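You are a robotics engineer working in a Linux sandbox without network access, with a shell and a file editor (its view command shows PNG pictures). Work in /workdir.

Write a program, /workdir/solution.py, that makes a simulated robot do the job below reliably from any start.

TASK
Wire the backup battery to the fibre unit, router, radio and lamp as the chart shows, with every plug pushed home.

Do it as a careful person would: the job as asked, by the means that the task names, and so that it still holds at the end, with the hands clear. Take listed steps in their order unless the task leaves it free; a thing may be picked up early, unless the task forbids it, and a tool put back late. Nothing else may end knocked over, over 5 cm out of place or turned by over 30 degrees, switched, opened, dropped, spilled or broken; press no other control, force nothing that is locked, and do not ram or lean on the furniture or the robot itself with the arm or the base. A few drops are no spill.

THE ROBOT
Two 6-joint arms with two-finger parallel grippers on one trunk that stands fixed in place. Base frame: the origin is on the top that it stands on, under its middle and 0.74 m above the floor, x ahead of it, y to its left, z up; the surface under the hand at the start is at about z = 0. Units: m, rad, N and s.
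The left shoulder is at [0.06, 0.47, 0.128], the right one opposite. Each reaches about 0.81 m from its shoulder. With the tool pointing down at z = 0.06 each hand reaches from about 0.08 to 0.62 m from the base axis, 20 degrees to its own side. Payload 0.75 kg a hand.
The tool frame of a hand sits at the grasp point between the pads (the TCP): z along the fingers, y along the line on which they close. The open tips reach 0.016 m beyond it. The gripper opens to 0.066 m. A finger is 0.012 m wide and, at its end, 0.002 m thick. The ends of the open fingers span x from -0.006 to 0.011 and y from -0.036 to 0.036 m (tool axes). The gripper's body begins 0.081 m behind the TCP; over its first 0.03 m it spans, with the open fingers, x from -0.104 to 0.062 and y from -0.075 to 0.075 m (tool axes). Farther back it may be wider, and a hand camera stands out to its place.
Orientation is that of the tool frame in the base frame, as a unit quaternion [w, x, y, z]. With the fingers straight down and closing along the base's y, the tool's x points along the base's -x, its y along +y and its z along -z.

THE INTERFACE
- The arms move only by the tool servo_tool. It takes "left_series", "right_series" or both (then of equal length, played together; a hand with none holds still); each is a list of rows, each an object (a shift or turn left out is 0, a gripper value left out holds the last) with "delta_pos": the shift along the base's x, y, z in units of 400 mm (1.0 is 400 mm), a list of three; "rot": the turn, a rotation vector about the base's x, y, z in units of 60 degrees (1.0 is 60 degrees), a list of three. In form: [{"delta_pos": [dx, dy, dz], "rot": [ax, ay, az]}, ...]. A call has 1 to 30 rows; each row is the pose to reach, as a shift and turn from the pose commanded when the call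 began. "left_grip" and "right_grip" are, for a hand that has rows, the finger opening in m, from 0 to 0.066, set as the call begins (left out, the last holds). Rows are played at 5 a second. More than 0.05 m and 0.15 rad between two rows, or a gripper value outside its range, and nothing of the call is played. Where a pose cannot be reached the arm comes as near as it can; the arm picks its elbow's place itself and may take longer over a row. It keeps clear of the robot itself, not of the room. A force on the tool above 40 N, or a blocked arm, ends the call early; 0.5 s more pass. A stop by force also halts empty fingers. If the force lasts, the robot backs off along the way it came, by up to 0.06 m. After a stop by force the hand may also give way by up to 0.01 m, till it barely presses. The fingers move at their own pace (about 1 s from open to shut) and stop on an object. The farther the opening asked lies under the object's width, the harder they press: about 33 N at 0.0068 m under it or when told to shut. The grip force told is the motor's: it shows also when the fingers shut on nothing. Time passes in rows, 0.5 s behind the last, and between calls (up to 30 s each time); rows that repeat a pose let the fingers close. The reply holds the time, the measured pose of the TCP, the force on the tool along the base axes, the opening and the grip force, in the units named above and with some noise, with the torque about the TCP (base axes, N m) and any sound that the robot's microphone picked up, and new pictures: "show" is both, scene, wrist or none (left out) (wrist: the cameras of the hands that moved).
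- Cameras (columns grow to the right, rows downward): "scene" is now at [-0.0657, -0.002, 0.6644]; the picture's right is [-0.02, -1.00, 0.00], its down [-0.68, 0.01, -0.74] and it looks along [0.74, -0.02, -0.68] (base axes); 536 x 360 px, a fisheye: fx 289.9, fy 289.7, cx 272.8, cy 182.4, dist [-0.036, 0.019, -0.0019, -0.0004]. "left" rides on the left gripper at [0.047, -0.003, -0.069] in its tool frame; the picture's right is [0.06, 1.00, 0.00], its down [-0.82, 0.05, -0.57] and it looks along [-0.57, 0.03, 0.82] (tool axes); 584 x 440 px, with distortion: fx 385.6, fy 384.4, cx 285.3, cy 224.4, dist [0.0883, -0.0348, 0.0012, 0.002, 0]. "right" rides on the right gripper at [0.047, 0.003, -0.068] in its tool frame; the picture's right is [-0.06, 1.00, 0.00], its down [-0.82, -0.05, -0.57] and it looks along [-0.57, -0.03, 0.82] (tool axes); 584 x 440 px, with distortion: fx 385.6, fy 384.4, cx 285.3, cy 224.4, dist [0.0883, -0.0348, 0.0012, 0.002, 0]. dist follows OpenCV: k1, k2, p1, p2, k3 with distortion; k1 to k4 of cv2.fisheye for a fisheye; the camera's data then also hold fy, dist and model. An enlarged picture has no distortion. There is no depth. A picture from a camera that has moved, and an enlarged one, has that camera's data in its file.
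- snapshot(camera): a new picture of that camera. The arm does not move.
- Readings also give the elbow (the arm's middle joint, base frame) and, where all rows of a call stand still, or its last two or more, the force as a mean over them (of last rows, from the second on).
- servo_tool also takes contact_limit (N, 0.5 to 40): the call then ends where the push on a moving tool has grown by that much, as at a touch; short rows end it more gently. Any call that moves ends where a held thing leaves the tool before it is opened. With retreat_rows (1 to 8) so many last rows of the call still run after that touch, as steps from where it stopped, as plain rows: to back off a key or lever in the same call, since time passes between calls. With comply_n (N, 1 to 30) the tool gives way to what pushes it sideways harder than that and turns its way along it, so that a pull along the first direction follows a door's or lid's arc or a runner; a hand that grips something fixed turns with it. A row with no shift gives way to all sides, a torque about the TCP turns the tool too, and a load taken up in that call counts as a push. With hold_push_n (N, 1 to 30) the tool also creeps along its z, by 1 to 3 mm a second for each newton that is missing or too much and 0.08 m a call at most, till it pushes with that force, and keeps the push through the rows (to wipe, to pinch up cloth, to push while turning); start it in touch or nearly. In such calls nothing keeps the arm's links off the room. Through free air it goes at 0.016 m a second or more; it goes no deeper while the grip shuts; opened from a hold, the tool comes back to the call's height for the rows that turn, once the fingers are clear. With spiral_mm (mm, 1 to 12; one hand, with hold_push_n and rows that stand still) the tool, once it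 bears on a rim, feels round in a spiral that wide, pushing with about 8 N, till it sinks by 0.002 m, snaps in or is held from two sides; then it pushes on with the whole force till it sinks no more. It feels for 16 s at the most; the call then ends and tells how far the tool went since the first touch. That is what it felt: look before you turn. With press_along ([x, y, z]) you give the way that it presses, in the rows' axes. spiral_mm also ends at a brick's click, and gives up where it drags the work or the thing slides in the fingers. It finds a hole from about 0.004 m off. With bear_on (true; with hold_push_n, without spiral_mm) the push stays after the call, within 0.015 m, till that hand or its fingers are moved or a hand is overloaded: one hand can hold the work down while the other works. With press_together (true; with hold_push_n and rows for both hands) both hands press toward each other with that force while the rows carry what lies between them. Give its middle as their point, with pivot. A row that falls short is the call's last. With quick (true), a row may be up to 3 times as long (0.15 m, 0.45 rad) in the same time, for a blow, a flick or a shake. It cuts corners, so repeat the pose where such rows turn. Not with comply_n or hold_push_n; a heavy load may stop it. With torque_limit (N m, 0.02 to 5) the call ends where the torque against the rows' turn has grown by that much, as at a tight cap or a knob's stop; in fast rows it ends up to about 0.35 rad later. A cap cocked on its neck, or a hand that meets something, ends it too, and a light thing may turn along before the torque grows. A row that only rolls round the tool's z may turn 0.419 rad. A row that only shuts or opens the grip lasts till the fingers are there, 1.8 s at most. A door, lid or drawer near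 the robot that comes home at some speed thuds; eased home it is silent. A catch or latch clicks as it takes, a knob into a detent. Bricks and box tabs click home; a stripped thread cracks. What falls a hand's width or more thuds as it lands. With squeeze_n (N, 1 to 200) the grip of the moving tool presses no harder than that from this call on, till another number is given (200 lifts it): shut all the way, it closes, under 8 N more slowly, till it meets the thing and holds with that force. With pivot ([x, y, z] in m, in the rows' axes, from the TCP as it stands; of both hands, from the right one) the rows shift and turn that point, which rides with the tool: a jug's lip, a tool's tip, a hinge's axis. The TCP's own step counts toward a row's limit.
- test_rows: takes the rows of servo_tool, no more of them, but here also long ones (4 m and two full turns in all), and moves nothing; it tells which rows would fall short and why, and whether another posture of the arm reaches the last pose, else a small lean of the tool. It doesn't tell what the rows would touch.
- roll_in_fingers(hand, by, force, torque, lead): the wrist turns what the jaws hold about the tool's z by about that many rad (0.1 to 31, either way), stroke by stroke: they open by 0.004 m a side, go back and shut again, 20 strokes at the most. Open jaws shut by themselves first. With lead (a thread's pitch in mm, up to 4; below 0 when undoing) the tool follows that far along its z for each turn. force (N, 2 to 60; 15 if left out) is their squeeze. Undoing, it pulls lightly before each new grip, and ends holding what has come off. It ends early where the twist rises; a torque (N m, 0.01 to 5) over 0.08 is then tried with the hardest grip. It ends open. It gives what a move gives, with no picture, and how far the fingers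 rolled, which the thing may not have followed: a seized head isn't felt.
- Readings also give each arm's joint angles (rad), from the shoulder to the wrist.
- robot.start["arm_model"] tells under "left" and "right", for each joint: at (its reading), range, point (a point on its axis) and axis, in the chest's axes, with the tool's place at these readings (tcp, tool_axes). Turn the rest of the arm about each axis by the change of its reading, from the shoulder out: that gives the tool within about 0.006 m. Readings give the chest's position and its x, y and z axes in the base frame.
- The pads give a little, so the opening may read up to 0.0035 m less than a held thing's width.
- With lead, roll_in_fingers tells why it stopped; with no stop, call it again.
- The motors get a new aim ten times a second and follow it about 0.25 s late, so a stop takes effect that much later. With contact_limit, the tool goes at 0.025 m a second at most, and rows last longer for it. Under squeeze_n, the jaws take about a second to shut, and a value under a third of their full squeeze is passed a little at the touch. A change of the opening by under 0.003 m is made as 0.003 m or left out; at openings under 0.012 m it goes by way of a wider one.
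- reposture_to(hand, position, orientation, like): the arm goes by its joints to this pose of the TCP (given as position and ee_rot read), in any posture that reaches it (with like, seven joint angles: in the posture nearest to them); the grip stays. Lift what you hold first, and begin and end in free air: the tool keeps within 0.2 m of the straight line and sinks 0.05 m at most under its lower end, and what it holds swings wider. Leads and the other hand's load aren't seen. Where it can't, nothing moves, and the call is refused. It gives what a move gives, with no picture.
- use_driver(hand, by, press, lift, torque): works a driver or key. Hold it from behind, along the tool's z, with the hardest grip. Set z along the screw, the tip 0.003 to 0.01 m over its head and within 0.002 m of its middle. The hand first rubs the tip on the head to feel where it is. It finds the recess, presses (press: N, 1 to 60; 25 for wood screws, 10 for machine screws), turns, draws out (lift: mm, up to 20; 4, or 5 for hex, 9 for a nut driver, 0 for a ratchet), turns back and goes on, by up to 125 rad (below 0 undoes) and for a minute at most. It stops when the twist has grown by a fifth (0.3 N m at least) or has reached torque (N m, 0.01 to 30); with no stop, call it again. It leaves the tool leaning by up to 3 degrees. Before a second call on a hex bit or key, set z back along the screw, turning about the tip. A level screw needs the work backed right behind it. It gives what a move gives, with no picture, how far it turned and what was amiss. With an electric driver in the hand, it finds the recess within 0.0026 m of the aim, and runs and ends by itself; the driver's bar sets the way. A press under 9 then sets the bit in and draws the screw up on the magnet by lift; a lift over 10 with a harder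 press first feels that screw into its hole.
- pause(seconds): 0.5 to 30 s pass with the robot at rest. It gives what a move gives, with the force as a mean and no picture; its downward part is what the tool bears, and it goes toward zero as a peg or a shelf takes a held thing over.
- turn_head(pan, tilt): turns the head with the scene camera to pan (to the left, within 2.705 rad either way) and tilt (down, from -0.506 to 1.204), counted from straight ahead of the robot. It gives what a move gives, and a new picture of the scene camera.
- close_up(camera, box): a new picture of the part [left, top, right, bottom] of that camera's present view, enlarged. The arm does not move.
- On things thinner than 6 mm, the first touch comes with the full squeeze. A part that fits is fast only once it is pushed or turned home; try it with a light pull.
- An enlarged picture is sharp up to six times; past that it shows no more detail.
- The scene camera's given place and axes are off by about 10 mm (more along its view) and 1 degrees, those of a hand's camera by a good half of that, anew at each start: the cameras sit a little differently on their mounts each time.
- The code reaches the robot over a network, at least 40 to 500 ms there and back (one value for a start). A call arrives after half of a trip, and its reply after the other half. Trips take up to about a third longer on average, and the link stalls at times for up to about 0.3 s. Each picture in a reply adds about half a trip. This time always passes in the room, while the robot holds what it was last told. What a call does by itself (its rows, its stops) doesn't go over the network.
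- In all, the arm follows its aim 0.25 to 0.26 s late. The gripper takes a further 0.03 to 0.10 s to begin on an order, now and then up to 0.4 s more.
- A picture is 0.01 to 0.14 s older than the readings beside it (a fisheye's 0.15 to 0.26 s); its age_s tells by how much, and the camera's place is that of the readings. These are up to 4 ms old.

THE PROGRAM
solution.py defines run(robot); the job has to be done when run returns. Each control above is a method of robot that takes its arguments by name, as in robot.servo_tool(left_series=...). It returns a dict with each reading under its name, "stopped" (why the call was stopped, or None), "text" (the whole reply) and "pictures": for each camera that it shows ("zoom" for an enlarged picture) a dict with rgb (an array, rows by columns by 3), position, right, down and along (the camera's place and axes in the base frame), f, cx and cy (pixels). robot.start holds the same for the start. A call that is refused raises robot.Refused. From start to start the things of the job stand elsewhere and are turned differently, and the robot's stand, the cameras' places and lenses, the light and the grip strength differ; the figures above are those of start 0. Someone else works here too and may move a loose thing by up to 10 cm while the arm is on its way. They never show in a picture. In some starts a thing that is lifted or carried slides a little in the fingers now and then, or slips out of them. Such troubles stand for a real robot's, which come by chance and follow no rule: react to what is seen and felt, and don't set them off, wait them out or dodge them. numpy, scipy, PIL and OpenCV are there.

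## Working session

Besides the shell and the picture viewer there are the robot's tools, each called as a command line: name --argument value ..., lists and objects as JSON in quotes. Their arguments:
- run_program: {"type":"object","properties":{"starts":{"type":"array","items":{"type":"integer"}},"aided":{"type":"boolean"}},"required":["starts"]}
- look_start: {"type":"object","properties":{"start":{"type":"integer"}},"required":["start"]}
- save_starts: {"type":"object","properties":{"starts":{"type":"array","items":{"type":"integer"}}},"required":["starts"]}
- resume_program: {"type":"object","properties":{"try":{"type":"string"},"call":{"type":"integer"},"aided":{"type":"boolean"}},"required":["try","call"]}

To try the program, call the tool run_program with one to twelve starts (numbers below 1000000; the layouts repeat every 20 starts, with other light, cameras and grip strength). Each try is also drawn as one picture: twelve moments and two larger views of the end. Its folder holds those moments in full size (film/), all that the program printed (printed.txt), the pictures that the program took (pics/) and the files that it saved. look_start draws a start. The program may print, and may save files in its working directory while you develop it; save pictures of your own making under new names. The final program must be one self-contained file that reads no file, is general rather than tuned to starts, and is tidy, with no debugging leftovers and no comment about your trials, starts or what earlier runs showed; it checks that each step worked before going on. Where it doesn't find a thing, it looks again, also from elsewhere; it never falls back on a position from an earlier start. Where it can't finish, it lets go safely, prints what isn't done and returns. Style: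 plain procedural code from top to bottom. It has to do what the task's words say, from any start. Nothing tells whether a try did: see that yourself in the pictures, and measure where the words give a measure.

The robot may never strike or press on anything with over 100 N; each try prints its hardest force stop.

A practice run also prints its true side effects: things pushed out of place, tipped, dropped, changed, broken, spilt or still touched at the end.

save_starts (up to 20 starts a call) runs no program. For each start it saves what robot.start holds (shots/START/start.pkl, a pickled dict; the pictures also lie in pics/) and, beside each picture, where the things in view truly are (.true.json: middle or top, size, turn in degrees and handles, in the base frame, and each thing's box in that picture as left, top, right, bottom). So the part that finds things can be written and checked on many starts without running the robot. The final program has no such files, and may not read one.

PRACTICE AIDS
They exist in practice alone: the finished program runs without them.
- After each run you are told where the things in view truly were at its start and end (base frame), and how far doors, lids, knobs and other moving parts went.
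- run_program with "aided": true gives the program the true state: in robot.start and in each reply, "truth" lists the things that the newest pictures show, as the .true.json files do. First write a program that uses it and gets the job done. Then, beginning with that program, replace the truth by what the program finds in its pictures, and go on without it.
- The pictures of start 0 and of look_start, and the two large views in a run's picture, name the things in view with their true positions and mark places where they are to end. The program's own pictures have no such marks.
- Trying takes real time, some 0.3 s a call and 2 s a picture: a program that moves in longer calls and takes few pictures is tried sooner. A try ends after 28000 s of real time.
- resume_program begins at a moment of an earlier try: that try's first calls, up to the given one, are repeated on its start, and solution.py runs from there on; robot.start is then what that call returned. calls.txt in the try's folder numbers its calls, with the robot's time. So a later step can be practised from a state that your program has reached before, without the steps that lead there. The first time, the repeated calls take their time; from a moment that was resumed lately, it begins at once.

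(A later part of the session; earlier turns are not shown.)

```bash
cd /workdir && cat src/p3_fit.py src/p4_room.py; cat dev/trace.py; cat dev/sm.sh; cat dev/res.sh
```

```text
# ---------------------------------------------------------------- fitting shapes to edges
# A shape is a list of convex parts (corners, mix). The mix weighs red, green and blue so that the
# part is brighter than what lies around it; ANY_MIX stands for an edge of any colour.

ANY_MIX = (0.0, 0.0, 0.0)
HOLE_MIX = (-0.33, -0.33, -0.33)


def placed(corners, place, axes):
    return place + np.asarray(corners) @ axes.T


def box(xs, ys, zs):
    return np.array([[x, y, z] for x in xs for y in ys for z in zs], float)


def hull_of(view, corners):
    """The corners on the outline of a convex part, their pixels, and the outward normal of each side."""
    pixels = project(view, corners)
    ring = cv2.convexHull(pixels.astype(np.float32), returnPoints=False)[:, 0]
    sides = np.roll(pixels[ring], -1, axis=0) - pixels[ring]
    lengths = np.maximum(np.linalg.norm(sides, axis=1), 1e-9)
    return corners[ring], pixels[ring], sides[:, ::-1] * [1, -1] / lengths[:, None], lengths


def outline(view, parts, place, axes, spacing, covers):
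    """Points on the outlines of the parts that nothing covers, with their outward normals and mixes."""
    hulls = [hull_of(view, placed(corners, place, axes)) for corners, _ in parts]
    covers, found = [hull_of(view, corners) for corners in covers], []
    for hull, (_, mix) in zip(hulls, parts):
        ring, _, normals, lengths = hull
        marks = np.r_[0, np.cumsum(lengths)]
        along = np.arange(spacing / 2, min(marks[-1], 4000), spacing)
        side = np.searchsorted(marks, along) - 1
        share = ((along - marks[side]) / lengths[side])[:, None]
        points = ring[side] * (1 - share) + np.roll(ring, -1, axis=0)[side] * share
        pixels = project(view, points)
        shown = np.all((pixels > 3) & (pixels < np.array(view.rgb.shape[1::-1]) - 4), axis=1)
        for _, rim, outward, _ in covers + [other for other in hulls if other is not hull and mix is not HOLE_MIX]:
            shown &= ((pixels[:, None] - rim) * outward).sum(2).max(1) > 2.5
        found.append(np.c_[points, normals[side], np.tile(mix, (len(side), 1))][shown])
    return np.split(np.concatenate(found), [3, 5], axis=1)


def edge_strength(drop, mixes):
    return np.where(mixes.any(-1), (drop * mixes).sum(-1), 0.6 * np.linalg.norm(drop, axis=-1))


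def slide_shape(view, parts, place, axes, reach, contrast, depths=(0.0,), covers=()):
    """Try the shape at all shifts across the line of sight; gives the share of edges met at the best, and its place."""
    sight = unit(place - view.place)
    best = (0.0, place)
    for depth in depths:
        moved = place + depth * sight
        scale = view.focal[0] / ((moved - view.place) @ view.axes[:, 2])
        stride = max(1.5, reach * scale / 22)
        points, normals, mixes = outline(view, parts, moved, axes, max(0.0018 * scale, 3.0), covers)
        if len(points) < 8:
            continue
        pixels, normals = project(view, points), normals * (1 + stride)
        steps = np.arange(-reach * scale, reach * scale + stride, stride)
        shifts = np.stack(np.meshgrid(steps, steps), -1).reshape(-1, 1, 2)
        drop = sample(view.smooth, shifts + pixels - normals) - sample(view.smooth, shifts + pixels + normals)
        scores = np.clip(edge_strength(drop, mixes) / contrast, -0.3, 1).mean(1)
        if scores.max() > best[0]:
            best = (scores.max(), moved + view.axes[:, :2] @ shifts[scores.argmax(), 0] / scale)
    return best


def find_edges(view, pixels, normals, mixes, reach):
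    """How far along each normal the strongest edge lies, and how strong it is."""
    steps = np.arange(-reach - 1.5, reach + 1.6, 0.5)
    profile = sample(view.smooth, pixels[:, None] + steps[:, None] * normals[:, None])
    drop = edge_strength(profile[:, :-4] - profile[:, 4:], mixes[:, None])
    peak = (drop * (1 - 0.4 * (steps[2:-2] / reach) ** 2))[:, 1:-1].argmax(1) + 1
    before, at, after = (drop[np.arange(len(drop)), peak + k] for k in (-1, 0, 1))
    fine = np.clip(0.25 * (after - before) / np.maximum(2 * at - before - after, 1e-3), -0.5, 0.5)
    return steps[peak + 2] + fine, at


def fit_shape(view, parts, place, axes, spread, contrast, covers=(), reaches=(10, 7, 4, 3, 2, 2)):
    """Lay the outlines on the picture's edges; spread is how far place and turn may be off, in the shape's axes."""
    change, share = np.zeros(6), 0.0
    spread = np.array(spread, float)
    moved, turned = place, axes
    for reach in reaches:
        points, normals, mixes = outline(view, parts, moved, turned, 3.0, covers)
        if len(points) < 20:
            return SimpleNamespace(place=place, axes=axes, share=0.0)
        pixels = project(view, points)
        gaps, strength = find_edges(view, pixels, normals, mixes, reach)
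        motions = list(axes.T) + [np.cross(axis, points - moved) for axis in axes.T]
        slopes = np.transpose([((project(view, points + 1e-5 * motion) - pixels) * normals).sum(1) / 1e-5
                               for motion in motions])
        trust = np.clip(strength / contrast - 0.3, 0, 1)
        step = np.zeros(6)
        for width in (2.0, 1.0, 0.6, 0.5):
            weights = trust * np.maximum(0, 1 - ((gaps - slopes @ step) / (0.6 + width * reach)) ** 2) ** 2
            step = np.linalg.solve(slopes.T * weights @ slopes + np.diag(spread ** -2),
                                   slopes.T @ (weights * gaps) - change / spread ** 2)
        change += step
        moved, turned = place + axes @ change[:3], axes @ turn(change[3:])
        share = np.mean((trust > 0.1) * np.maximum(0, 1 - ((gaps - slopes @ step) / 2.5) ** 2))
    return SimpleNamespace(place=moved, axes=turned, share=share)


# ---------------------------------------------------------------- the shapes of fingers, plugs and sockets

FINGER = np.r_[box((-0.001, 0.009), (0.0, 0.0013), [0.016]), box((-0.0147, 0.0167), (0.0036, 0.0193), [-0.024])]
FINGER_MIX = (-1.0, 0.0, 1.0)
METAL_MIX = (-0.6, 0.0, 1.0)
MIX = {'blue': (-0.5, 0.0, 1.0), 'yellow': (0.5, 0.5, -0.6), 'orange': (1.0, 0.0, -0.6), 'white': (0.0, 0.0, 1.0)}
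BODY = 0.028
# Widths and heights of the body, the metal tip, the socket's plate and its hole; then the tip's length.
KINDS = {'round': SimpleNamespace(body=(0.01244, 0.01244), tip=(0.0055, 0.0055), plate=(0.014, 0.014),
                                  hole=(0.00625, 0.0061), length=0.0093),
         'flat': SimpleNamespace(body=(0.017, 0.010), tip=(0.012, 0.0045), plate=(0.022, 0.014),
                                 hole=(0.01305, 0.0054), length=0.009),
         'small': SimpleNamespace(body=(0.017, 0.010), tip=(0.0083, 0.0026), plate=(0.022, 0.014),
                                  hole=(0.00945, 0.0034), length=0.0065)}


def fingers(width):
    return [(FINGER + Y * width / 2) * [1, side, 1] for side in (1, -1)]


def finger_covers(job, hand, view):
    return [placed(corners, *view.tool) for corners in fingers(opening(job, hand))]


def section(x, size, radius, steps=4):
    """Points round a cross-section with rounded corners, square to the x axis."""
    angles = np.linspace(0, np.pi / 2, steps + 1)
    corner = np.c_[np.full(steps + 1, x), np.array(size) / 2 - radius + radius * np.c_[np.cos(angles), np.sin(angles)]]
    return np.concatenate([corner * [1, y, z] for y in (1, -1) for z in (1, -1)])


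def plug_body(kind):
    """The body's corners; the plug's x points out of its tip, from the body's middle."""
    size, rounding, rings = np.array(KINDS[kind].body), 0.001 if kind == 'round' else 0.0018, []
    for angle in np.linspace(0, np.pi / 2, 4):
        inset = rounding * (1 - np.cos(angle))
        radius = (size[0] / 2 if kind == 'round' else rounding) - inset
        rings.append(section(rounding * (1 - np.sin(angle)) - BODY / 2, size - 2 * inset, radius))
    rear = np.concatenate(rings)
    return np.r_[rear, section(BODY / 2, size, size[0] / 2) if kind == 'round' else rear * [-1, 1, 1]]


def plug_tip(kind):
    size, end = np.array(KINDS[kind].tip), BODY / 2 + KINDS[kind].length
    nose = size / 2 if kind == 'round' else size * [1, 0.5] - [0.0012, 0]
    return np.concatenate([section(x, across, across[0] / 2 if kind == 'round' else 0.0)
                           for x, across in ((BODY / 2, size), (end - 0.002, size), (end, nose))])


def plug_collar(margin=0.0):
    return np.concatenate([section(-BODY / 2 - behind, (2 * radius, 2 * radius), radius)
                           for behind, radius in ((0.0, 0.0036 + margin), (0.011, 0.00275 + 2 * margin))])


def socket_parts(kind):
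    """The hole and the plate round it; the socket's x points into it."""
    sizes = KINDS[kind]
    return [(section(-0.0004, sizes.hole, sizes.hole[1] / 2 if kind == 'round' else 0.0, 8), HOLE_MIX),
            (section(0, sizes.plate, 0.0), ANY_MIX)]


def socket_shapes(kind):
    """What to look for in one picture after another; where glare washes the plate out, the hole alone has to do at last."""
    parts = socket_parts(kind)
    return [parts] * 3 + [[(parts[0][0] * [1, 1.06, 1.06], HOLE_MIX)]]


def calibrate_camera(job, hand, view):
    """Find the open fingertips against the table, and from them where the camera sits on the hand."""
    place, axes = view.tool
    parts = [(corners, FINGER_MIX) for corners in fingers(opening(job, hand))]
    _, guess = slide_shape(view, parts, place, axes, 0.016, 30, np.arange(-0.026, 0.027, 0.002))
    fit = fit_shape(view, parts, guess, axes, [0.003] * 3 + [0.004] * 3, 12)
    if fit.share > 0.7:
        job.mount[hand].error = job.mount[hand].error - axes.T @ (fit.place - place)
    return fit.share > 0.7


# ---------------------------------------------------------------- keeping clear of the things on the board

# Boxes in the board's frame (its origin lies under the middle of the battery's face): x from, y from, x to, y to, top.
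OBSTACLES = np.array([[-0.13, -0.106, 0.0, 0.106, 0.108],      # battery
                      [-0.074, -0.062, -0.056, 0.062, 0.149],  # its handle
                      [-0.06, 0.13, 0.0, 0.27, 0.106],         # radio
                      [-0.047, 0.236, -0.043, 0.252, 0.15],    # its aerial
                      [-0.047, 0.229, -0.043, 0.24, 0.19],
                      [-0.046, 0.229, -0.046, 0.229, 0.23],
                      [-0.09, 0.305, -0.005, 0.387, 0.153],    # lamp
                      [-0.09, -0.39, 0.0, 0.39, 0.070],        # router, fibre unit and the lamp's foot
                      [-0.095, -0.275, -0.075, -0.15, 0.162],  # the router's aerials
                      *([-0.3, -0.202, -0.09 - 0.36 * top, 0.21, top]  # the chart, which leans back
                        for top in np.linspace(0.16, 0.41, 14))])
HAND = np.concatenate([box((-0.015, 0.017), (-0.035, 0.035), [-0.025]),
                       box((-0.022, 0.03), (-0.05, 0.0, 0.05), [-0.06]),
                       box((-0.03, 0.005, 0.04), np.linspace(-0.075, 0.075, 9), (-0.081, -0.11)),
                       box((-0.04, -0.055, -0.07, -0.085), (-0.022, 0.0, 0.022), [-0.099]),
                       box([-0.104], (-0.022, 0.0, 0.022), (-0.11, -0.13)),
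                       box([0.065], (-0.022, 0.022), (-0.065, -0.1))])


def clearance(job, hand, place, axes):
    """How far hand and arm keep off the table and the things on the board, beyond the room that errors need."""
    arm = arm_points(job, hand, place, axes)
    points = np.r_[(placed(HAND, place, job.tilt[hand].T @ axes) - job.board.place) @ job.board.axes, arm]
    room = np.r_[0.002 + 0.06 * np.linalg.norm(HAND, axis=1), np.full(len(arm), ARM_RADIUS)]
    beyond = np.maximum(points[:, None] - OBSTACLES[:, 2:], 0)
    beyond[..., :2] = np.maximum(beyond[..., :2], OBSTACLES[:, :2] - points[:, None, :2])
    return np.min(np.minimum(np.linalg.norm(beyond, axis=2).min(1), points[:, 2]) - room)


def feasible(job, hand, place, axes, slack=0.0):
    """Whether the hand can take this pose, with so much reach and half as much room to spare."""
    return reachable(hand, place, axes, slack, 0.06 + 5 * slack) and clearance(job, hand, place, axes) > slack / 2


def travel(job, hand, place, axes, grip=None, heights=(0.10, 0.14, 0.18, 0.22), pace=0.035):
    """Go up, across and down to a pose, no higher than it takes to keep clear; the other arm makes way first."""
    if job.busy not in (None, hand):
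        park(job, job.busy)
    job.busy = hand
    start, start_axes = tool_pose(job, hand)
    for height in heights:
        poses = [(np.r_[start[:2], max(start[2], height)], start_axes), (np.r_[place[:2], max(place[2], height)], axes),
                 (place, axes)]
        path = [forward(hand, joints)[:2] for joints in joint_path(job, hand, poses[:2], 0.02)]
        if all(clearance(job, hand, *pose) > 0 for pose in path if pose[0][2] > height - 0.005):
            break
    move(job, hand, *poses, pace=pace, grip=grip)


def park_pose(hand):
    return np.array([0.42, 0.46 * SIDE[hand], 0.22]), hand_axes(100 * SIDE[hand])


def park(job, hand):
    job.busy = hand
    travel(job, hand, *park_pose(hand), heights=(0.14, 0.18, 0.22))
    take_command(job, hand, *park_pose(hand))
    job.trim[hand], job.busy = np.zeros(6), None



import pickle as _pickle, copy as _copy
class _Proxy:
    def __init__(self,robot,first=0):
        self._r=robot; self.start=robot.start; self.Refused=robot.Refused; self.n=first; self.t=robot.start.get('time_s',0); self.job=None; self.log=[]
    def __getattr__(self,k):
        f=getattr(self._r,k)
        def call(**kw):
            self.n+=1; r=f(**kw); self.t=r.get('time_s',self.t)
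            if r.get('heard'): trace('HEARD',k,r['heard'])
            if r.get('truth'):
                with open('truth.txt','a') as g: g.write('%d '%self.n+'; '.join('%s %s y%d t%d h%d'%(t['name'].replace(' plug',''),t['centre'],t['yaw'],t['tilt'],1000*(t['foot_top_z'][1]-t['foot_top_z'][0])) for t in r['truth'] if 'plug' in t['name'])+'\n')
            return r
        return call
_P=[None]
def _fmt(a):
    if isinstance(a,(float,np.floating)): return '%.4g'%a if abs(a)>=0.1 else '%.3f'%a
    if isinstance(a,(np.ndarray,list,tuple)): return '['+' '.join(_fmt(b) for b in a)+']'
    return str(a)
def trace(*a):
    p=_P[0]
    with open('trace.txt','a') as f: f.write('%d %.0f '%(p.n,p.t)+' '.join(_fmt(b) for b in a)+'\n')
def trace_state(job,**kw):
    d={k:v for k,v in vars(job).items() if k not in('robot','reading','lens')}; d['reading']={k:v for k,v in job.reading.items() if k!='pictures'}
    d['lens']={h:SimpleNamespace(**{**vars(v),'rgb':np.zeros((440,584,0)),'smooth':None}) for h,v in job.lens.items()}
    _pickle.dump((d,kw),open('job_%d.pkl'%_P[0].n,'wb'))
def trace_servo(job,hand):
    r=job.reading
    with open('servo.txt','a') as f: f.write(' '.join('%.5f'%v for v in np.r_[_P[0].n,SIDE[hand],bool(r['stopped']),job.aim[hand],joints_now(job,hand),r[hand+'_contact_force'],r[hand+'_moment'],job.way[hand],job.trim[hand]])+'\n')
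_new_job=new_job
def new_job(robot):
    _P[0]=_Proxy(robot); return _new_job(_P[0])
def load(robot,run,n):
    import glob
    d,kw=_pickle.load(open(glob.glob('/workdir/runs/%s*/job_%d.pkl'%(run,n))[0],'rb')); _P[0]=_Proxy(robot,n)
    return SimpleNamespace(**d,robot=_P[0]),SimpleNamespace(**kw)
_attempt=attempt
def attempt(job,step,*a,tries):
    if _P[0].t>LIMIT and step is not park: return False
    return _attempt(job,step,*a,tries=tries)
LIMIT=2600
_load=load
def load(robot,run,n):
    job,kw=_load(robot,run,n)
    for s in job.sockets.values(): [vars(s).setdefault(k,v) for k,v in dict(slants=[1,-1],laid=None,swing=0.0,leeway=0.0014).items()]
    job.snapped=False
    return job,kw
#!/bin/bash
# sm.sh RUN from to [extra pattern]: short summary of a run's trace
for d in /workdir/runs/$1*; do awk -v a=${2:-0} -v b=${3:-99999} '$1>=a && $1<=b' $d/trace.txt | grep -a "SETBACK\| shift \| pick \|behind end\|press stopped\|tip over$4" | sed -E "s/np.float64\(([^)]*)\)/\1/g; s/\{'hand': '(.)[a-z]*', 'facing': ([0-9]+), 'pitch': (-?[0-9]+), 'roll': (-?[0-9]+)[^}]*\}/\1 f\2 p\3 r\4/; s/stopped in row.*\):/:/; s/(0\.[0-9]{3})[0-9]/\1/g; s/^([0-9]+) [0-9]+/\1/" | cut -c1-125; done
#!/bin/bash
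# res.sh RUN CALL 'python statements'
cd /workdir; printf 'def run(robot):\n    job, kw = load(robot, "%s", %s)\n    S = job.sockets\n    %s\n    for hand in HANDS:\n        attempt(job, park, hand, tries=1)\n' "$1" "$2" "$3" > dev/res.py; bash dev/b.sh trace.py $4 res.py
```

```bash
cd /workdir && cat src/p5_table.py src/p6_board.py
```

```text
# ---------------------------------------------------------------- finding the leads on the table

COLOURS = (*MIX, 'glare')
# The free part of the table, in the board's frame.
BOARD_EDGE, TABLE_FRONT, TABLE_SIDE = 0.022, 0.28, 0.58
# The ways a plug may lie: level, on its edge, rolled or pitched.
TILTS = (0 * X, np.pi / 2 * X, 0.52 * X, -0.52 * X, 1.05 * X, -1.05 * X, 0.35 * Y, -0.35 * Y)
# Where to look for a plug, counted from where it should be: outwards in long steps, later in between and farther ahead.
SEARCH_STEPS = [(0.075 * step, 0.05 * (step % 2)) for step in sorted(range(-14, 15), key=lambda n: abs(n) + 3.5 * (n % 2))]


def colour_of(rgb):
    """The number of the lead colour that each pixel is nearest to; in glare, orange and yellow both look cream."""
    red, green, blue = np.moveaxis(np.asarray(rgb, float), -1, 0)
    cream = (green > np.maximum(190, 0.87 * red)) & (blue > 0.6 * red) & (blue < 0.83 * green)
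    return np.select([blue > 1.35 * red, cream, blue > 0.68 * red, green > np.minimum(0.52 * red + 0.8 * blue, 0.93 * red)],
                     [COLOURS.index(name) for name in ('blue', 'glare', 'white', 'yellow')], COLOURS.index('orange'))


def lead_colours(rgb, wood):
    """The number of the colour in each pixel, or -1 where it does not stand out from the wood."""
    colours, ratio = colour_of(rgb), rgb / (wood + 1.0)
    return np.where(np.where(colours == COLOURS.index('blue'), ratio[..., 2] > 1.3, ratio[..., :2].mean(-1) > 1.27), colours, -1)


def table_map(job, hand, view, middle, half, level=0.0):
    """The table round a point as seen from above, 1 mm a cell: the cells, which are seen, and the lead colour in each."""
    xs, ys = (middle[k] + np.arange(-half[k], half[k], 0.001) for k in (0, 1))
    cells = np.stack(np.meshgrid(xs, ys, [level + 0.005], indexing='ij'), -1)[:, :, 0]
    pixels = project(view, cells)
    free = np.ones(view.rgb.shape[:2], np.uint8)
    for corners in fingers(opening(job, hand)):
        longer = np.r_[corners, corners[4:] + (corners[4:] - corners[:4]) * 0.3]
        cv2.fillConvexPoly(free, np.clip(hull_of(view, placed(longer, *view.tool))[1], -9000, 9000).astype(np.int32), 0)
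    for socket in [socket for socket in job.sockets.values() if socket.filled]:
        corners = placed(box((-0.045, 0.0), *[(-0.013, 0.013)] * 2), socket.place, socket.axes)
        cv2.fillConvexPoly(free, np.clip(hull_of(view, corners)[1], -9000, 9000).astype(np.int32), 0)
    free = cv2.erode(free, np.ones((7, 7)), borderValue=0)
    ahead, across, _ = np.moveaxis((cells - job.board.place) @ job.board.axes, -1, 0)
    seen = (sample(free, pixels) > 0) & (ahead > BOARD_EDGE) & (np.abs(across) < TABLE_SIDE)
    rgb = sample(view.rgb, pixels)
    if seen.any():
        wood = np.median(rgb[seen], axis=0)
        # Near the front edge, the floor begins where all that follows is pale.
        pale = cv2.medianBlur(((rgb[..., 1] > 1.4 * wood[1]) & (ahead > TABLE_FRONT)).astype(np.uint8), 9)
        seen &= cv2.dilate(np.minimum.accumulate(pale[::-1])[::-1], np.ones((7, 7))) == 0
        rgb[~seen] = wood
    return SimpleNamespace(cells=cells, seen=seen, colours=np.where(seen, lead_colours(rgb, cv2.medianBlur(rgb, 51)), -1))


def plug_guesses(table, colour):
    """Where the map holds something of this colour with the outline of a plug, the likeliest first."""
    own = (table.colours == COLOURS.index(colour)).astype(np.float32)
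    own_or_hidden = np.maximum(own, 0.5 * ((table.colours >= 0) | ~table.seen)).astype(np.float32)
    x, y = np.mgrid[-30:31, -30:31]
    scores, angles = [], np.arange(0, 360, 10)
    for angle in angles:
        along, across = x * heading(angle)[0] + y * heading(angle)[1], abs(y * heading(angle)[0] - x * heading(angle)[1])
        body, collar = (abs(along) < 13) & (across < 5.5), (abs(along + 22) < 6) & (across < 2.5)
        flanks, ahead = (abs(along) < 18) & (abs(across - 12.5) < 2), (abs(along - 22) < 5) & (across < 7)
        scores.append(cv2.filter2D(own_or_hidden, -1, body / body.sum(), borderType=cv2.BORDER_CONSTANT)
                      + cv2.filter2D(own, -1, 0.3 * (body / body.sum() + collar / collar.sum() - ahead / ahead.sum())
                                     - flanks / flanks.sum(), borderType=cv2.BORDER_CONSTANT))
    best, guesses = np.max(scores, 0), []
    while best.max() > 1.1 and len(guesses) < 6:
        row, column = np.unravel_index(best.argmax(), best.shape)
        guesses.append(SimpleNamespace(place=table.cells[row, column], score=best.max(),
                                       axes=turn(Z * np.radians(angles[np.argmax(scores, 0)[row, column]]))))
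        cv2.circle(best, (int(column), int(row)), 30, 0, -1)
    return guesses


def fit_plug(view, colour, kind, place, axes, spread, covers, reaches=(12, 8, 5, 3, 2)):
    fit = SimpleNamespace(place=place, axes=axes)
    for mix, contrast, stage in ((MIX[colour], 20, reaches), (ANY_MIX, 12, (3, 2, 2))):
        fit = fit_shape(view, [(plug_body(kind), mix)], fit.place, fit.axes, spread, contrast,
                        [*covers, placed(plug_collar(0.0005), fit.place, fit.axes)], stage)
    return SimpleNamespace(colour=colour, kind=kind, **vars(fit))


def has_colour(view, plug):
    """Whether enough of the body shows the plug's colour; another lead or glare may lie over it."""
    points = placed(box(np.linspace(-0.012, 0.012, 9), np.linspace(-0.005, 0.005, 7), (-0.002, 0.002)), plug.place, plug.axes)
    colours = colour_of(sample(view.smooth, project(view, points)[None]))
    return np.mean(colours == COLOURS.index(plug.colour)) > 0.25 * max(0.4, np.mean(colours != COLOURS.index('glare')))


def is_backwards(view, plug):
    """Whether the lead runs on from where the metal tip should be, rather than from behind the body."""
    fan = np.array([[(x, y * max(0.002, x / 2 - 0.01), 0.0) for y in np.linspace(-1, 1, 9)] for x in np.linspace(0.02, 0.034, 15)])
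    wood, shares = np.median(view.rgb[::8, ::8], axis=(0, 1)), []
    for end in (1, -1):
        pixels = project(view, placed(end * fan, plug.place, plug.axes))
        own = lead_colours(sample(view.smooth, pixels), wood) == COLOURS.index(plug.colour)
        shares.append(np.where(np.all((pixels > 0) & (pixels < view.rgb.shape[1::-1]), -1), own, 0.5).max(1).mean())
    return shares[0] > shares[1] + 0.35


def match_plug(view, colour, kind, place, axes, reach, covers):
    """Fit a whole plug near a pose; its score counts body, collar and tip, and favours one that lies level on the table."""
    parts = [(plug_body(kind), MIX[colour]), (plug_collar(), MIX[colour]), (plug_tip(kind), METAL_MIX)]
    span = np.linalg.norm(place - view.place)
    spread = [0.05 * span] * 3 + [0.03 if kind == 'round' else 0.1, 0.06, 0.1]
    _, slid = slide_shape(view, parts, place, axes, reach, 40, np.linspace(-1, 1, 9) * (0.01 + 0.07 * span), covers)
    fit = fit_shape(view, parts, slid, axes, spread, 20, covers, (12, 8, 5))
    plug = fit_plug(view, colour, kind, fit.place, fit.axes, spread, covers, (3, 2))
    covers = [*covers, placed(plug_body(kind), plug.place, plug.axes)]
    collar, metal = (slide_shape(view, [part], plug.place, plug.axes, 0.0005, 25, covers=covers)[0] for part in parts[1:])
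    off_table = max(0.0, abs(plug.place[2] - place[2] - 0.003) - 0.004 - 0.06 * span)
    plug.score = (plug.share + 0.4 * metal + 0.3 * collar - 15 * off_table
                  - 0.35 * min(abs(plug.axes[2, 1]), 0.4) - 0.2 * abs(plug.axes[2, 0]))
    return plug


def best_match(view, colour, kinds, place, bearing, reach, covers):
    """The kind and tilt of plug that fit best near a pose, with how far that kind leads over the others."""
    fits = []
    for count, vector in enumerate(TILTS):
        fits += [match_plug(view, colour, kind, place, turn(Z * np.radians(bearing)) @ turn(vector), reach, covers)
                 for kind in kinds if kind != 'round' or not vector[0]]
        plug = max(fits, key=lambda fit: fit.score)
        # A flat plug on its edge looks much like a round one, so that is always tried.
        if plug.score > 1.42 and count:
            break
    plug.lead = plug.score - max([fit.score for fit in fits if fit.kind != plug.kind], default=0.0)
    return plug


def recognise_plug(job, hand, guess, colour, kinds):
    """Enlarge a guess; gives the plug there, or None."""
    view = close_up(job, hand, guess.place + box(*[(-0.033, 0.033)] * 2, [0.0]))
    if view is None:
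        return None
    covers = finger_covers(job, hand, view)
    plug = SimpleNamespace(score=-np.inf)
    for reach, turned in ((0.006, 0), (0.014, 0), (0.014, 14), (0.014, -14)):
        match = best_match(view, colour, kinds, guess.place, bearing_of(guess.axes) + turned, reach, covers)
        if is_backwards(view, match):
            match = best_match(view, colour, kinds, guess.place, bearing_of(guess.axes) + turned + 180, reach, covers)
        plug = max(plug, match, key=lambda fit: fit.score)
        if plug.score > 1.1:
            break
    trace('recognise', colour, plug.kind, plug.score, plug.share, 'lead', plug.lead, plug.place, 'bearing', bearing_of(plug.axes), 'tilt', np.degrees(np.arcsin(plug.axes[2, :2])), reach, turned)
    if plug.share < 0.5 or plug.score < (0.7 if plug.share > 0.85 else 0.83) or not has_colour(view, plug):
        return None
    # Its size tells only roughly how far off it is, but it cannot lie under the table's top.
    ray = plug.place - view.place
    lowest = 0.003 if np.linalg.norm(ray) > 0.2 else job.level[hand]
    plug.place = plug.place + ray * max(0.0, lowest - plug.place[2]) / ray[2]
    return plug


def look_down(job, across, farther=0.0):
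    """Look at the table from above, at this distance to the left; gives the hand that looks and the table's map."""
    hand = 'left' if across > (-0.03 if job.busy == 'left' else 0.03) else 'right'
    ahead, stand = job.board.place[0] + 0.16, SIDE[hand] * max(0.11, abs(across))
    for height in (0.32, 0.30, 0.28):
        pose = aim_camera(job, hand, np.array([ahead, stand, height]), (ahead + farther - 0.005, across, 0), 50 * stand)
        if reachable(hand, *pose):
            break
    travel(job, hand, *pose, grip=0.066)
    return hand, table_map(job, hand, snapshot(job, hand), (ahead + farther + 0.01, across), (0.165, 0.18))


def find_plug(job, socket):
    """Look over the table for a socket's loose plug, from where it is thought to lie outwards."""
    glimpsed, job.glimpsed = job.glimpsed, None
    if glimpsed:
        return glimpsed
    mate = job.sockets[socket.mate]
    looks = [(socket.lies + step, farther) for step, farther in SEARCH_STEPS
             if abs(socket.lies + step - job.board.place[1]) < TABLE_SIDE]
    for count, (across, farther) in enumerate(looks):
        hand, table = look_down(job, across, farther)
        guesses = plug_guesses(table, socket.colour)
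        trace('look', hand, across, [np.r_[guess.place[:2], guess.score] for guess in guesses])
        for guess in sorted(guesses, key=lambda guess: (guess.score < 1.4, abs(guess.place[1] - socket.lies)))[:3]:
            plug = recognise_plug(job, hand, guess, socket.colour, sorted({socket.kind, mate.kind}))
            if plug and plug.lead > 0.15:
                if plug.kind == socket.kind:
                    return plug
            elif guess.score > 1.3 and np.abs(guess.place[1] - np.array(looks)[:count + 1, 0]).min() > 0.05:
                looks.insert(count + 1, (guess.place[1], farther))
            elif plug and (mate.filled or abs(plug.place[1] - socket.lies) < abs(plug.place[1] - mate.lies)):
                # Its tip does not tell which end this is, but the other end is elsewhere.
                plug.kind = socket.kind
                return plug
    raise Lost('no loose %s plug is in sight' % socket.colour)


# ---------------------------------------------------------------- the board and its sockets

# Each socket's kind, its distance to the left of the battery's middle, and how much nearer its plate's glare makes it look.
SOCKETS = {'9 V': ('round', -0.075, 0.0011), '12 V': ('round', -0.025, 0.0011),
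           'USB A': ('flat', 0.025, 0.0), 'USB B': ('flat', 0.075, 0.0),
           'router': ('round', -0.202, 0.0009), 'fibre unit': ('round', -0.346, 0.0),
           'radio': ('small', 0.198, 0.0002), 'lamp': ('round', 0.346, 0.0008)}
PORTS = tuple(SOCKETS)[:4]
SOCKET_HEIGHT = 0.042
INWARDS = np.diag([-1.0, -1.0, 1.0])


def match_ports(view, face):
    """How well and where a row of dark holes in light plates lies on the upright plane at this distance."""
    ys, zs = np.arange(-0.30, 0.26, 0.001), np.arange(0.01, 0.075, 0.001)
    cells = np.stack(np.meshgrid([face], ys, zs, indexing='ij'), -1)[0]
    light = sample(view.smooth.min(2), project(view, cells))
    scores = []
    for kind, across, _ in (SOCKETS[port] for port in PORTS):
        wide = round((KINDS[kind].plate[0] + KINDS[kind].hole[0]) * 250)
        rim = np.min([np.roll(light, step, (0, 1)) for step in ((wide, 0), (-wide, 0), (0, 5), (0, -5))], axis=0)
        spot = cv2.dilate(np.clip((rim - light) / (rim + 20), 0, 1), np.ones((3, 3)))
        scores.append(np.roll(spot, -round(across * 1000), 0))
    total = np.sort(scores, axis=0)[:3].mean(0)
    return total.max(), cells[np.unravel_index(total.argmax(), total.shape)]


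def find_board(job):
    """Find the battery's ports; the devices stand in a row with them."""
    for hand, stand, towards in (('left', 0.13, 0.0), ('right', -0.13, -0.03), ('left', 0.17, 0.07), ('right', -0.17, -0.1)):
        travel(job, hand, *aim_camera(job, hand, np.array([0.47, stand, 0.21]), (0.30, towards, 0.04), 15 * SIDE[hand]),
               grip=0.066)
        view = snapshot(job, hand)
        score, place = max((match_ports(view, face) for face in np.arange(0.23, 0.385, 0.005)), key=lambda match: match[0])
        parts = [(corners - Y * SOCKETS[port][1], mix) for port in PORTS for corners, mix in socket_parts(SOCKETS[port][0])]
        fit = fit_shape(view, parts, place, INWARDS, [0.01] * 3 + [0.05] * 3, 15, finger_covers(job, hand, view), (4, 3, 2, 2))
        trace('board', score, place, fit.share, fit.place)
        if score > 0.2 and fit.share > 0.84:
            job.board = SimpleNamespace(place=fit.place * [1, 1, 0], axes=np.eye(3))
            return
    raise Setback('the battery is not in sight')


def tool_for(place, axes, held):
    """The tool pose that puts what it holds, given in the tool's frame, at this pose."""
    tool_axes = axes @ held.axes.T
    return place - tool_axes @ held.place, tool_axes


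def plug_before(socket, gap):
    """The pose of a plug whose tip is this far in front of the socket."""
    return socket.place - socket.axes[:, 0] * (gap + KINDS[socket.kind].length + BODY / 2), socket.axes


def find_hole(view, socket, reach):
    """How clearly and where, near a socket's place, a dark hole lies in a light plate."""
    size = np.array(KINDS[socket.kind].hole)
    steps = np.arange(-reach, reach, 0.0004)
    shifts = np.stack(np.meshgrid([0.0], steps, steps), -1).reshape(-1, 1, 3)
    hole, plate = (sample(view.smooth.min(2), project(view, placed(shifts + section(0, ring, ring[1] / 2), socket.place, socket.axes)))
                   for ring in (0.55 * size, size + 0.0045))
    light = np.percentile(plate, 20, axis=1)
    scores = (light - hole.max(1)) / (light + 20)
    return scores.max(), placed(shifts[scores > scores.max() - 0.05].mean(0)[0], socket.place, socket.axes)


def fit_socket(view, socket, parts, reach, covers):
    """Find a socket whose hole is in full view."""
    score, place = find_hole(view, socket, reach)
    _, place = slide_shape(view, parts, place, socket.axes, 0.0015, 40, np.linspace(-reach, reach, 13), covers)
    spread = [reach / 3] * 3 + [0.06 if len(parts) > 1 else 0.001] * 3
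    fit = fit_shape(view, parts, place, socket.axes, spread, 10, covers, (6, 4, 3, 2, 2))
    trace(' hole', score)
    fit.share *= score > 0.4
    return fit


def look_at_socket(job, socket, parts, reach):
    """Stand the empty hand in front of a socket, as it will hold the plug; gives the hand and the socket's fit."""
    hand = 'left' if socket.place[1] > 0.03 else 'right'
    axes = hand_axes(10 * SIDE[hand], 12)
    place = socket.place + [0.06, 0, 0.03]
    travel(job, hand, place, axes, grip=0.045, heights=(0.07, 0.1, 0.14, 0.18))
    view = close_up(job, hand, placed(box((-0.03, 0), *[(-0.016 - reach, 0.016 + reach)] * 2), socket.place, socket.axes))
    if view is None:
        raise Setback('the socket of the %s is out of view' % socket.name)
    return hand, fit_socket(view, socket, parts, reach, finger_covers(job, hand, view))


def find_sockets(job):
    """Look at each socket from near by, and lay the board's frame along them."""
    job.sockets, fits = {}, {}
    for name in ('radio', 'lamp', 'USB B', 'USB A', '12 V', '9 V', 'router', 'fibre unit'):
        kind, across, _ = SOCKETS[name]
        socket = SimpleNamespace(name=name, kind=kind, axes=job.board.axes @ INWARDS, across=across, filled=False,
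                                 place=placed([0, across, SOCKET_HEIGHT], job.board.place, job.board.axes))
        for parts, reach in zip(socket_shapes(kind), (0.016, 0.024, 0.024, 0.02)):
            hand, fit = look_at_socket(job, socket, parts, reach)
            trace('socket', name, fit.share, fit.place, np.degrees(turn_vector(fit.axes @ INWARDS)))
            if fit.share > 0.6:
                break
        else:
            raise Setback('the socket of the %s is not in sight' % name)
        socket.place = fit.place
        job.sockets[name] = socket
        fits.setdefault(hand, []).append(fit)
        offsets = np.array([known.across for known in job.sockets.values()])
        places = np.array([known.place for known in job.sockets.values()])
        spread = offsets - offsets.mean()
        job.board.axes = turn(-Z * (spread @ places[:, 0]) / (spread @ spread + 0.005))
        job.board.place = (places.mean(0) - job.board.axes[:, 1] * offsets.mean()) * [1, 1, 0]
        # The sockets are level and of one height, so the slant and height at which a hand sees them tell its errors.
        for hand, seen in fits.items():
            job.tilt[hand] = turn(np.median([turn_vector(fit.axes @ INWARDS @ job.board.axes.T) for fit in seen], axis=0))
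            job.level[hand] = np.median([fit.place[2] for fit in seen]) - SOCKET_HEIGHT


def calibrate_cameras(job):
    for hand in HANDS:
        for across in (0.40, 0.30, 0.22, 0.35):
            travel(job, hand, *aim_camera(job, hand, np.array([0.48, across * SIDE[hand], 0.28]),
                                          (0.46, across * SIDE[hand], 0), 20 * SIDE[hand]), grip=0.04, heights=(0.2,))
            set_grip(job, hand, 0.04)
            view = close_up(job, hand, placed(box((-0.015, 0.02), (-0.042, 0.042), [0.016]), *tool_pose(job, hand)))
            if calibrate_camera(job, hand, view):
                break
        else:
            raise Setback('the %s fingertips are not in sight' % hand)
```

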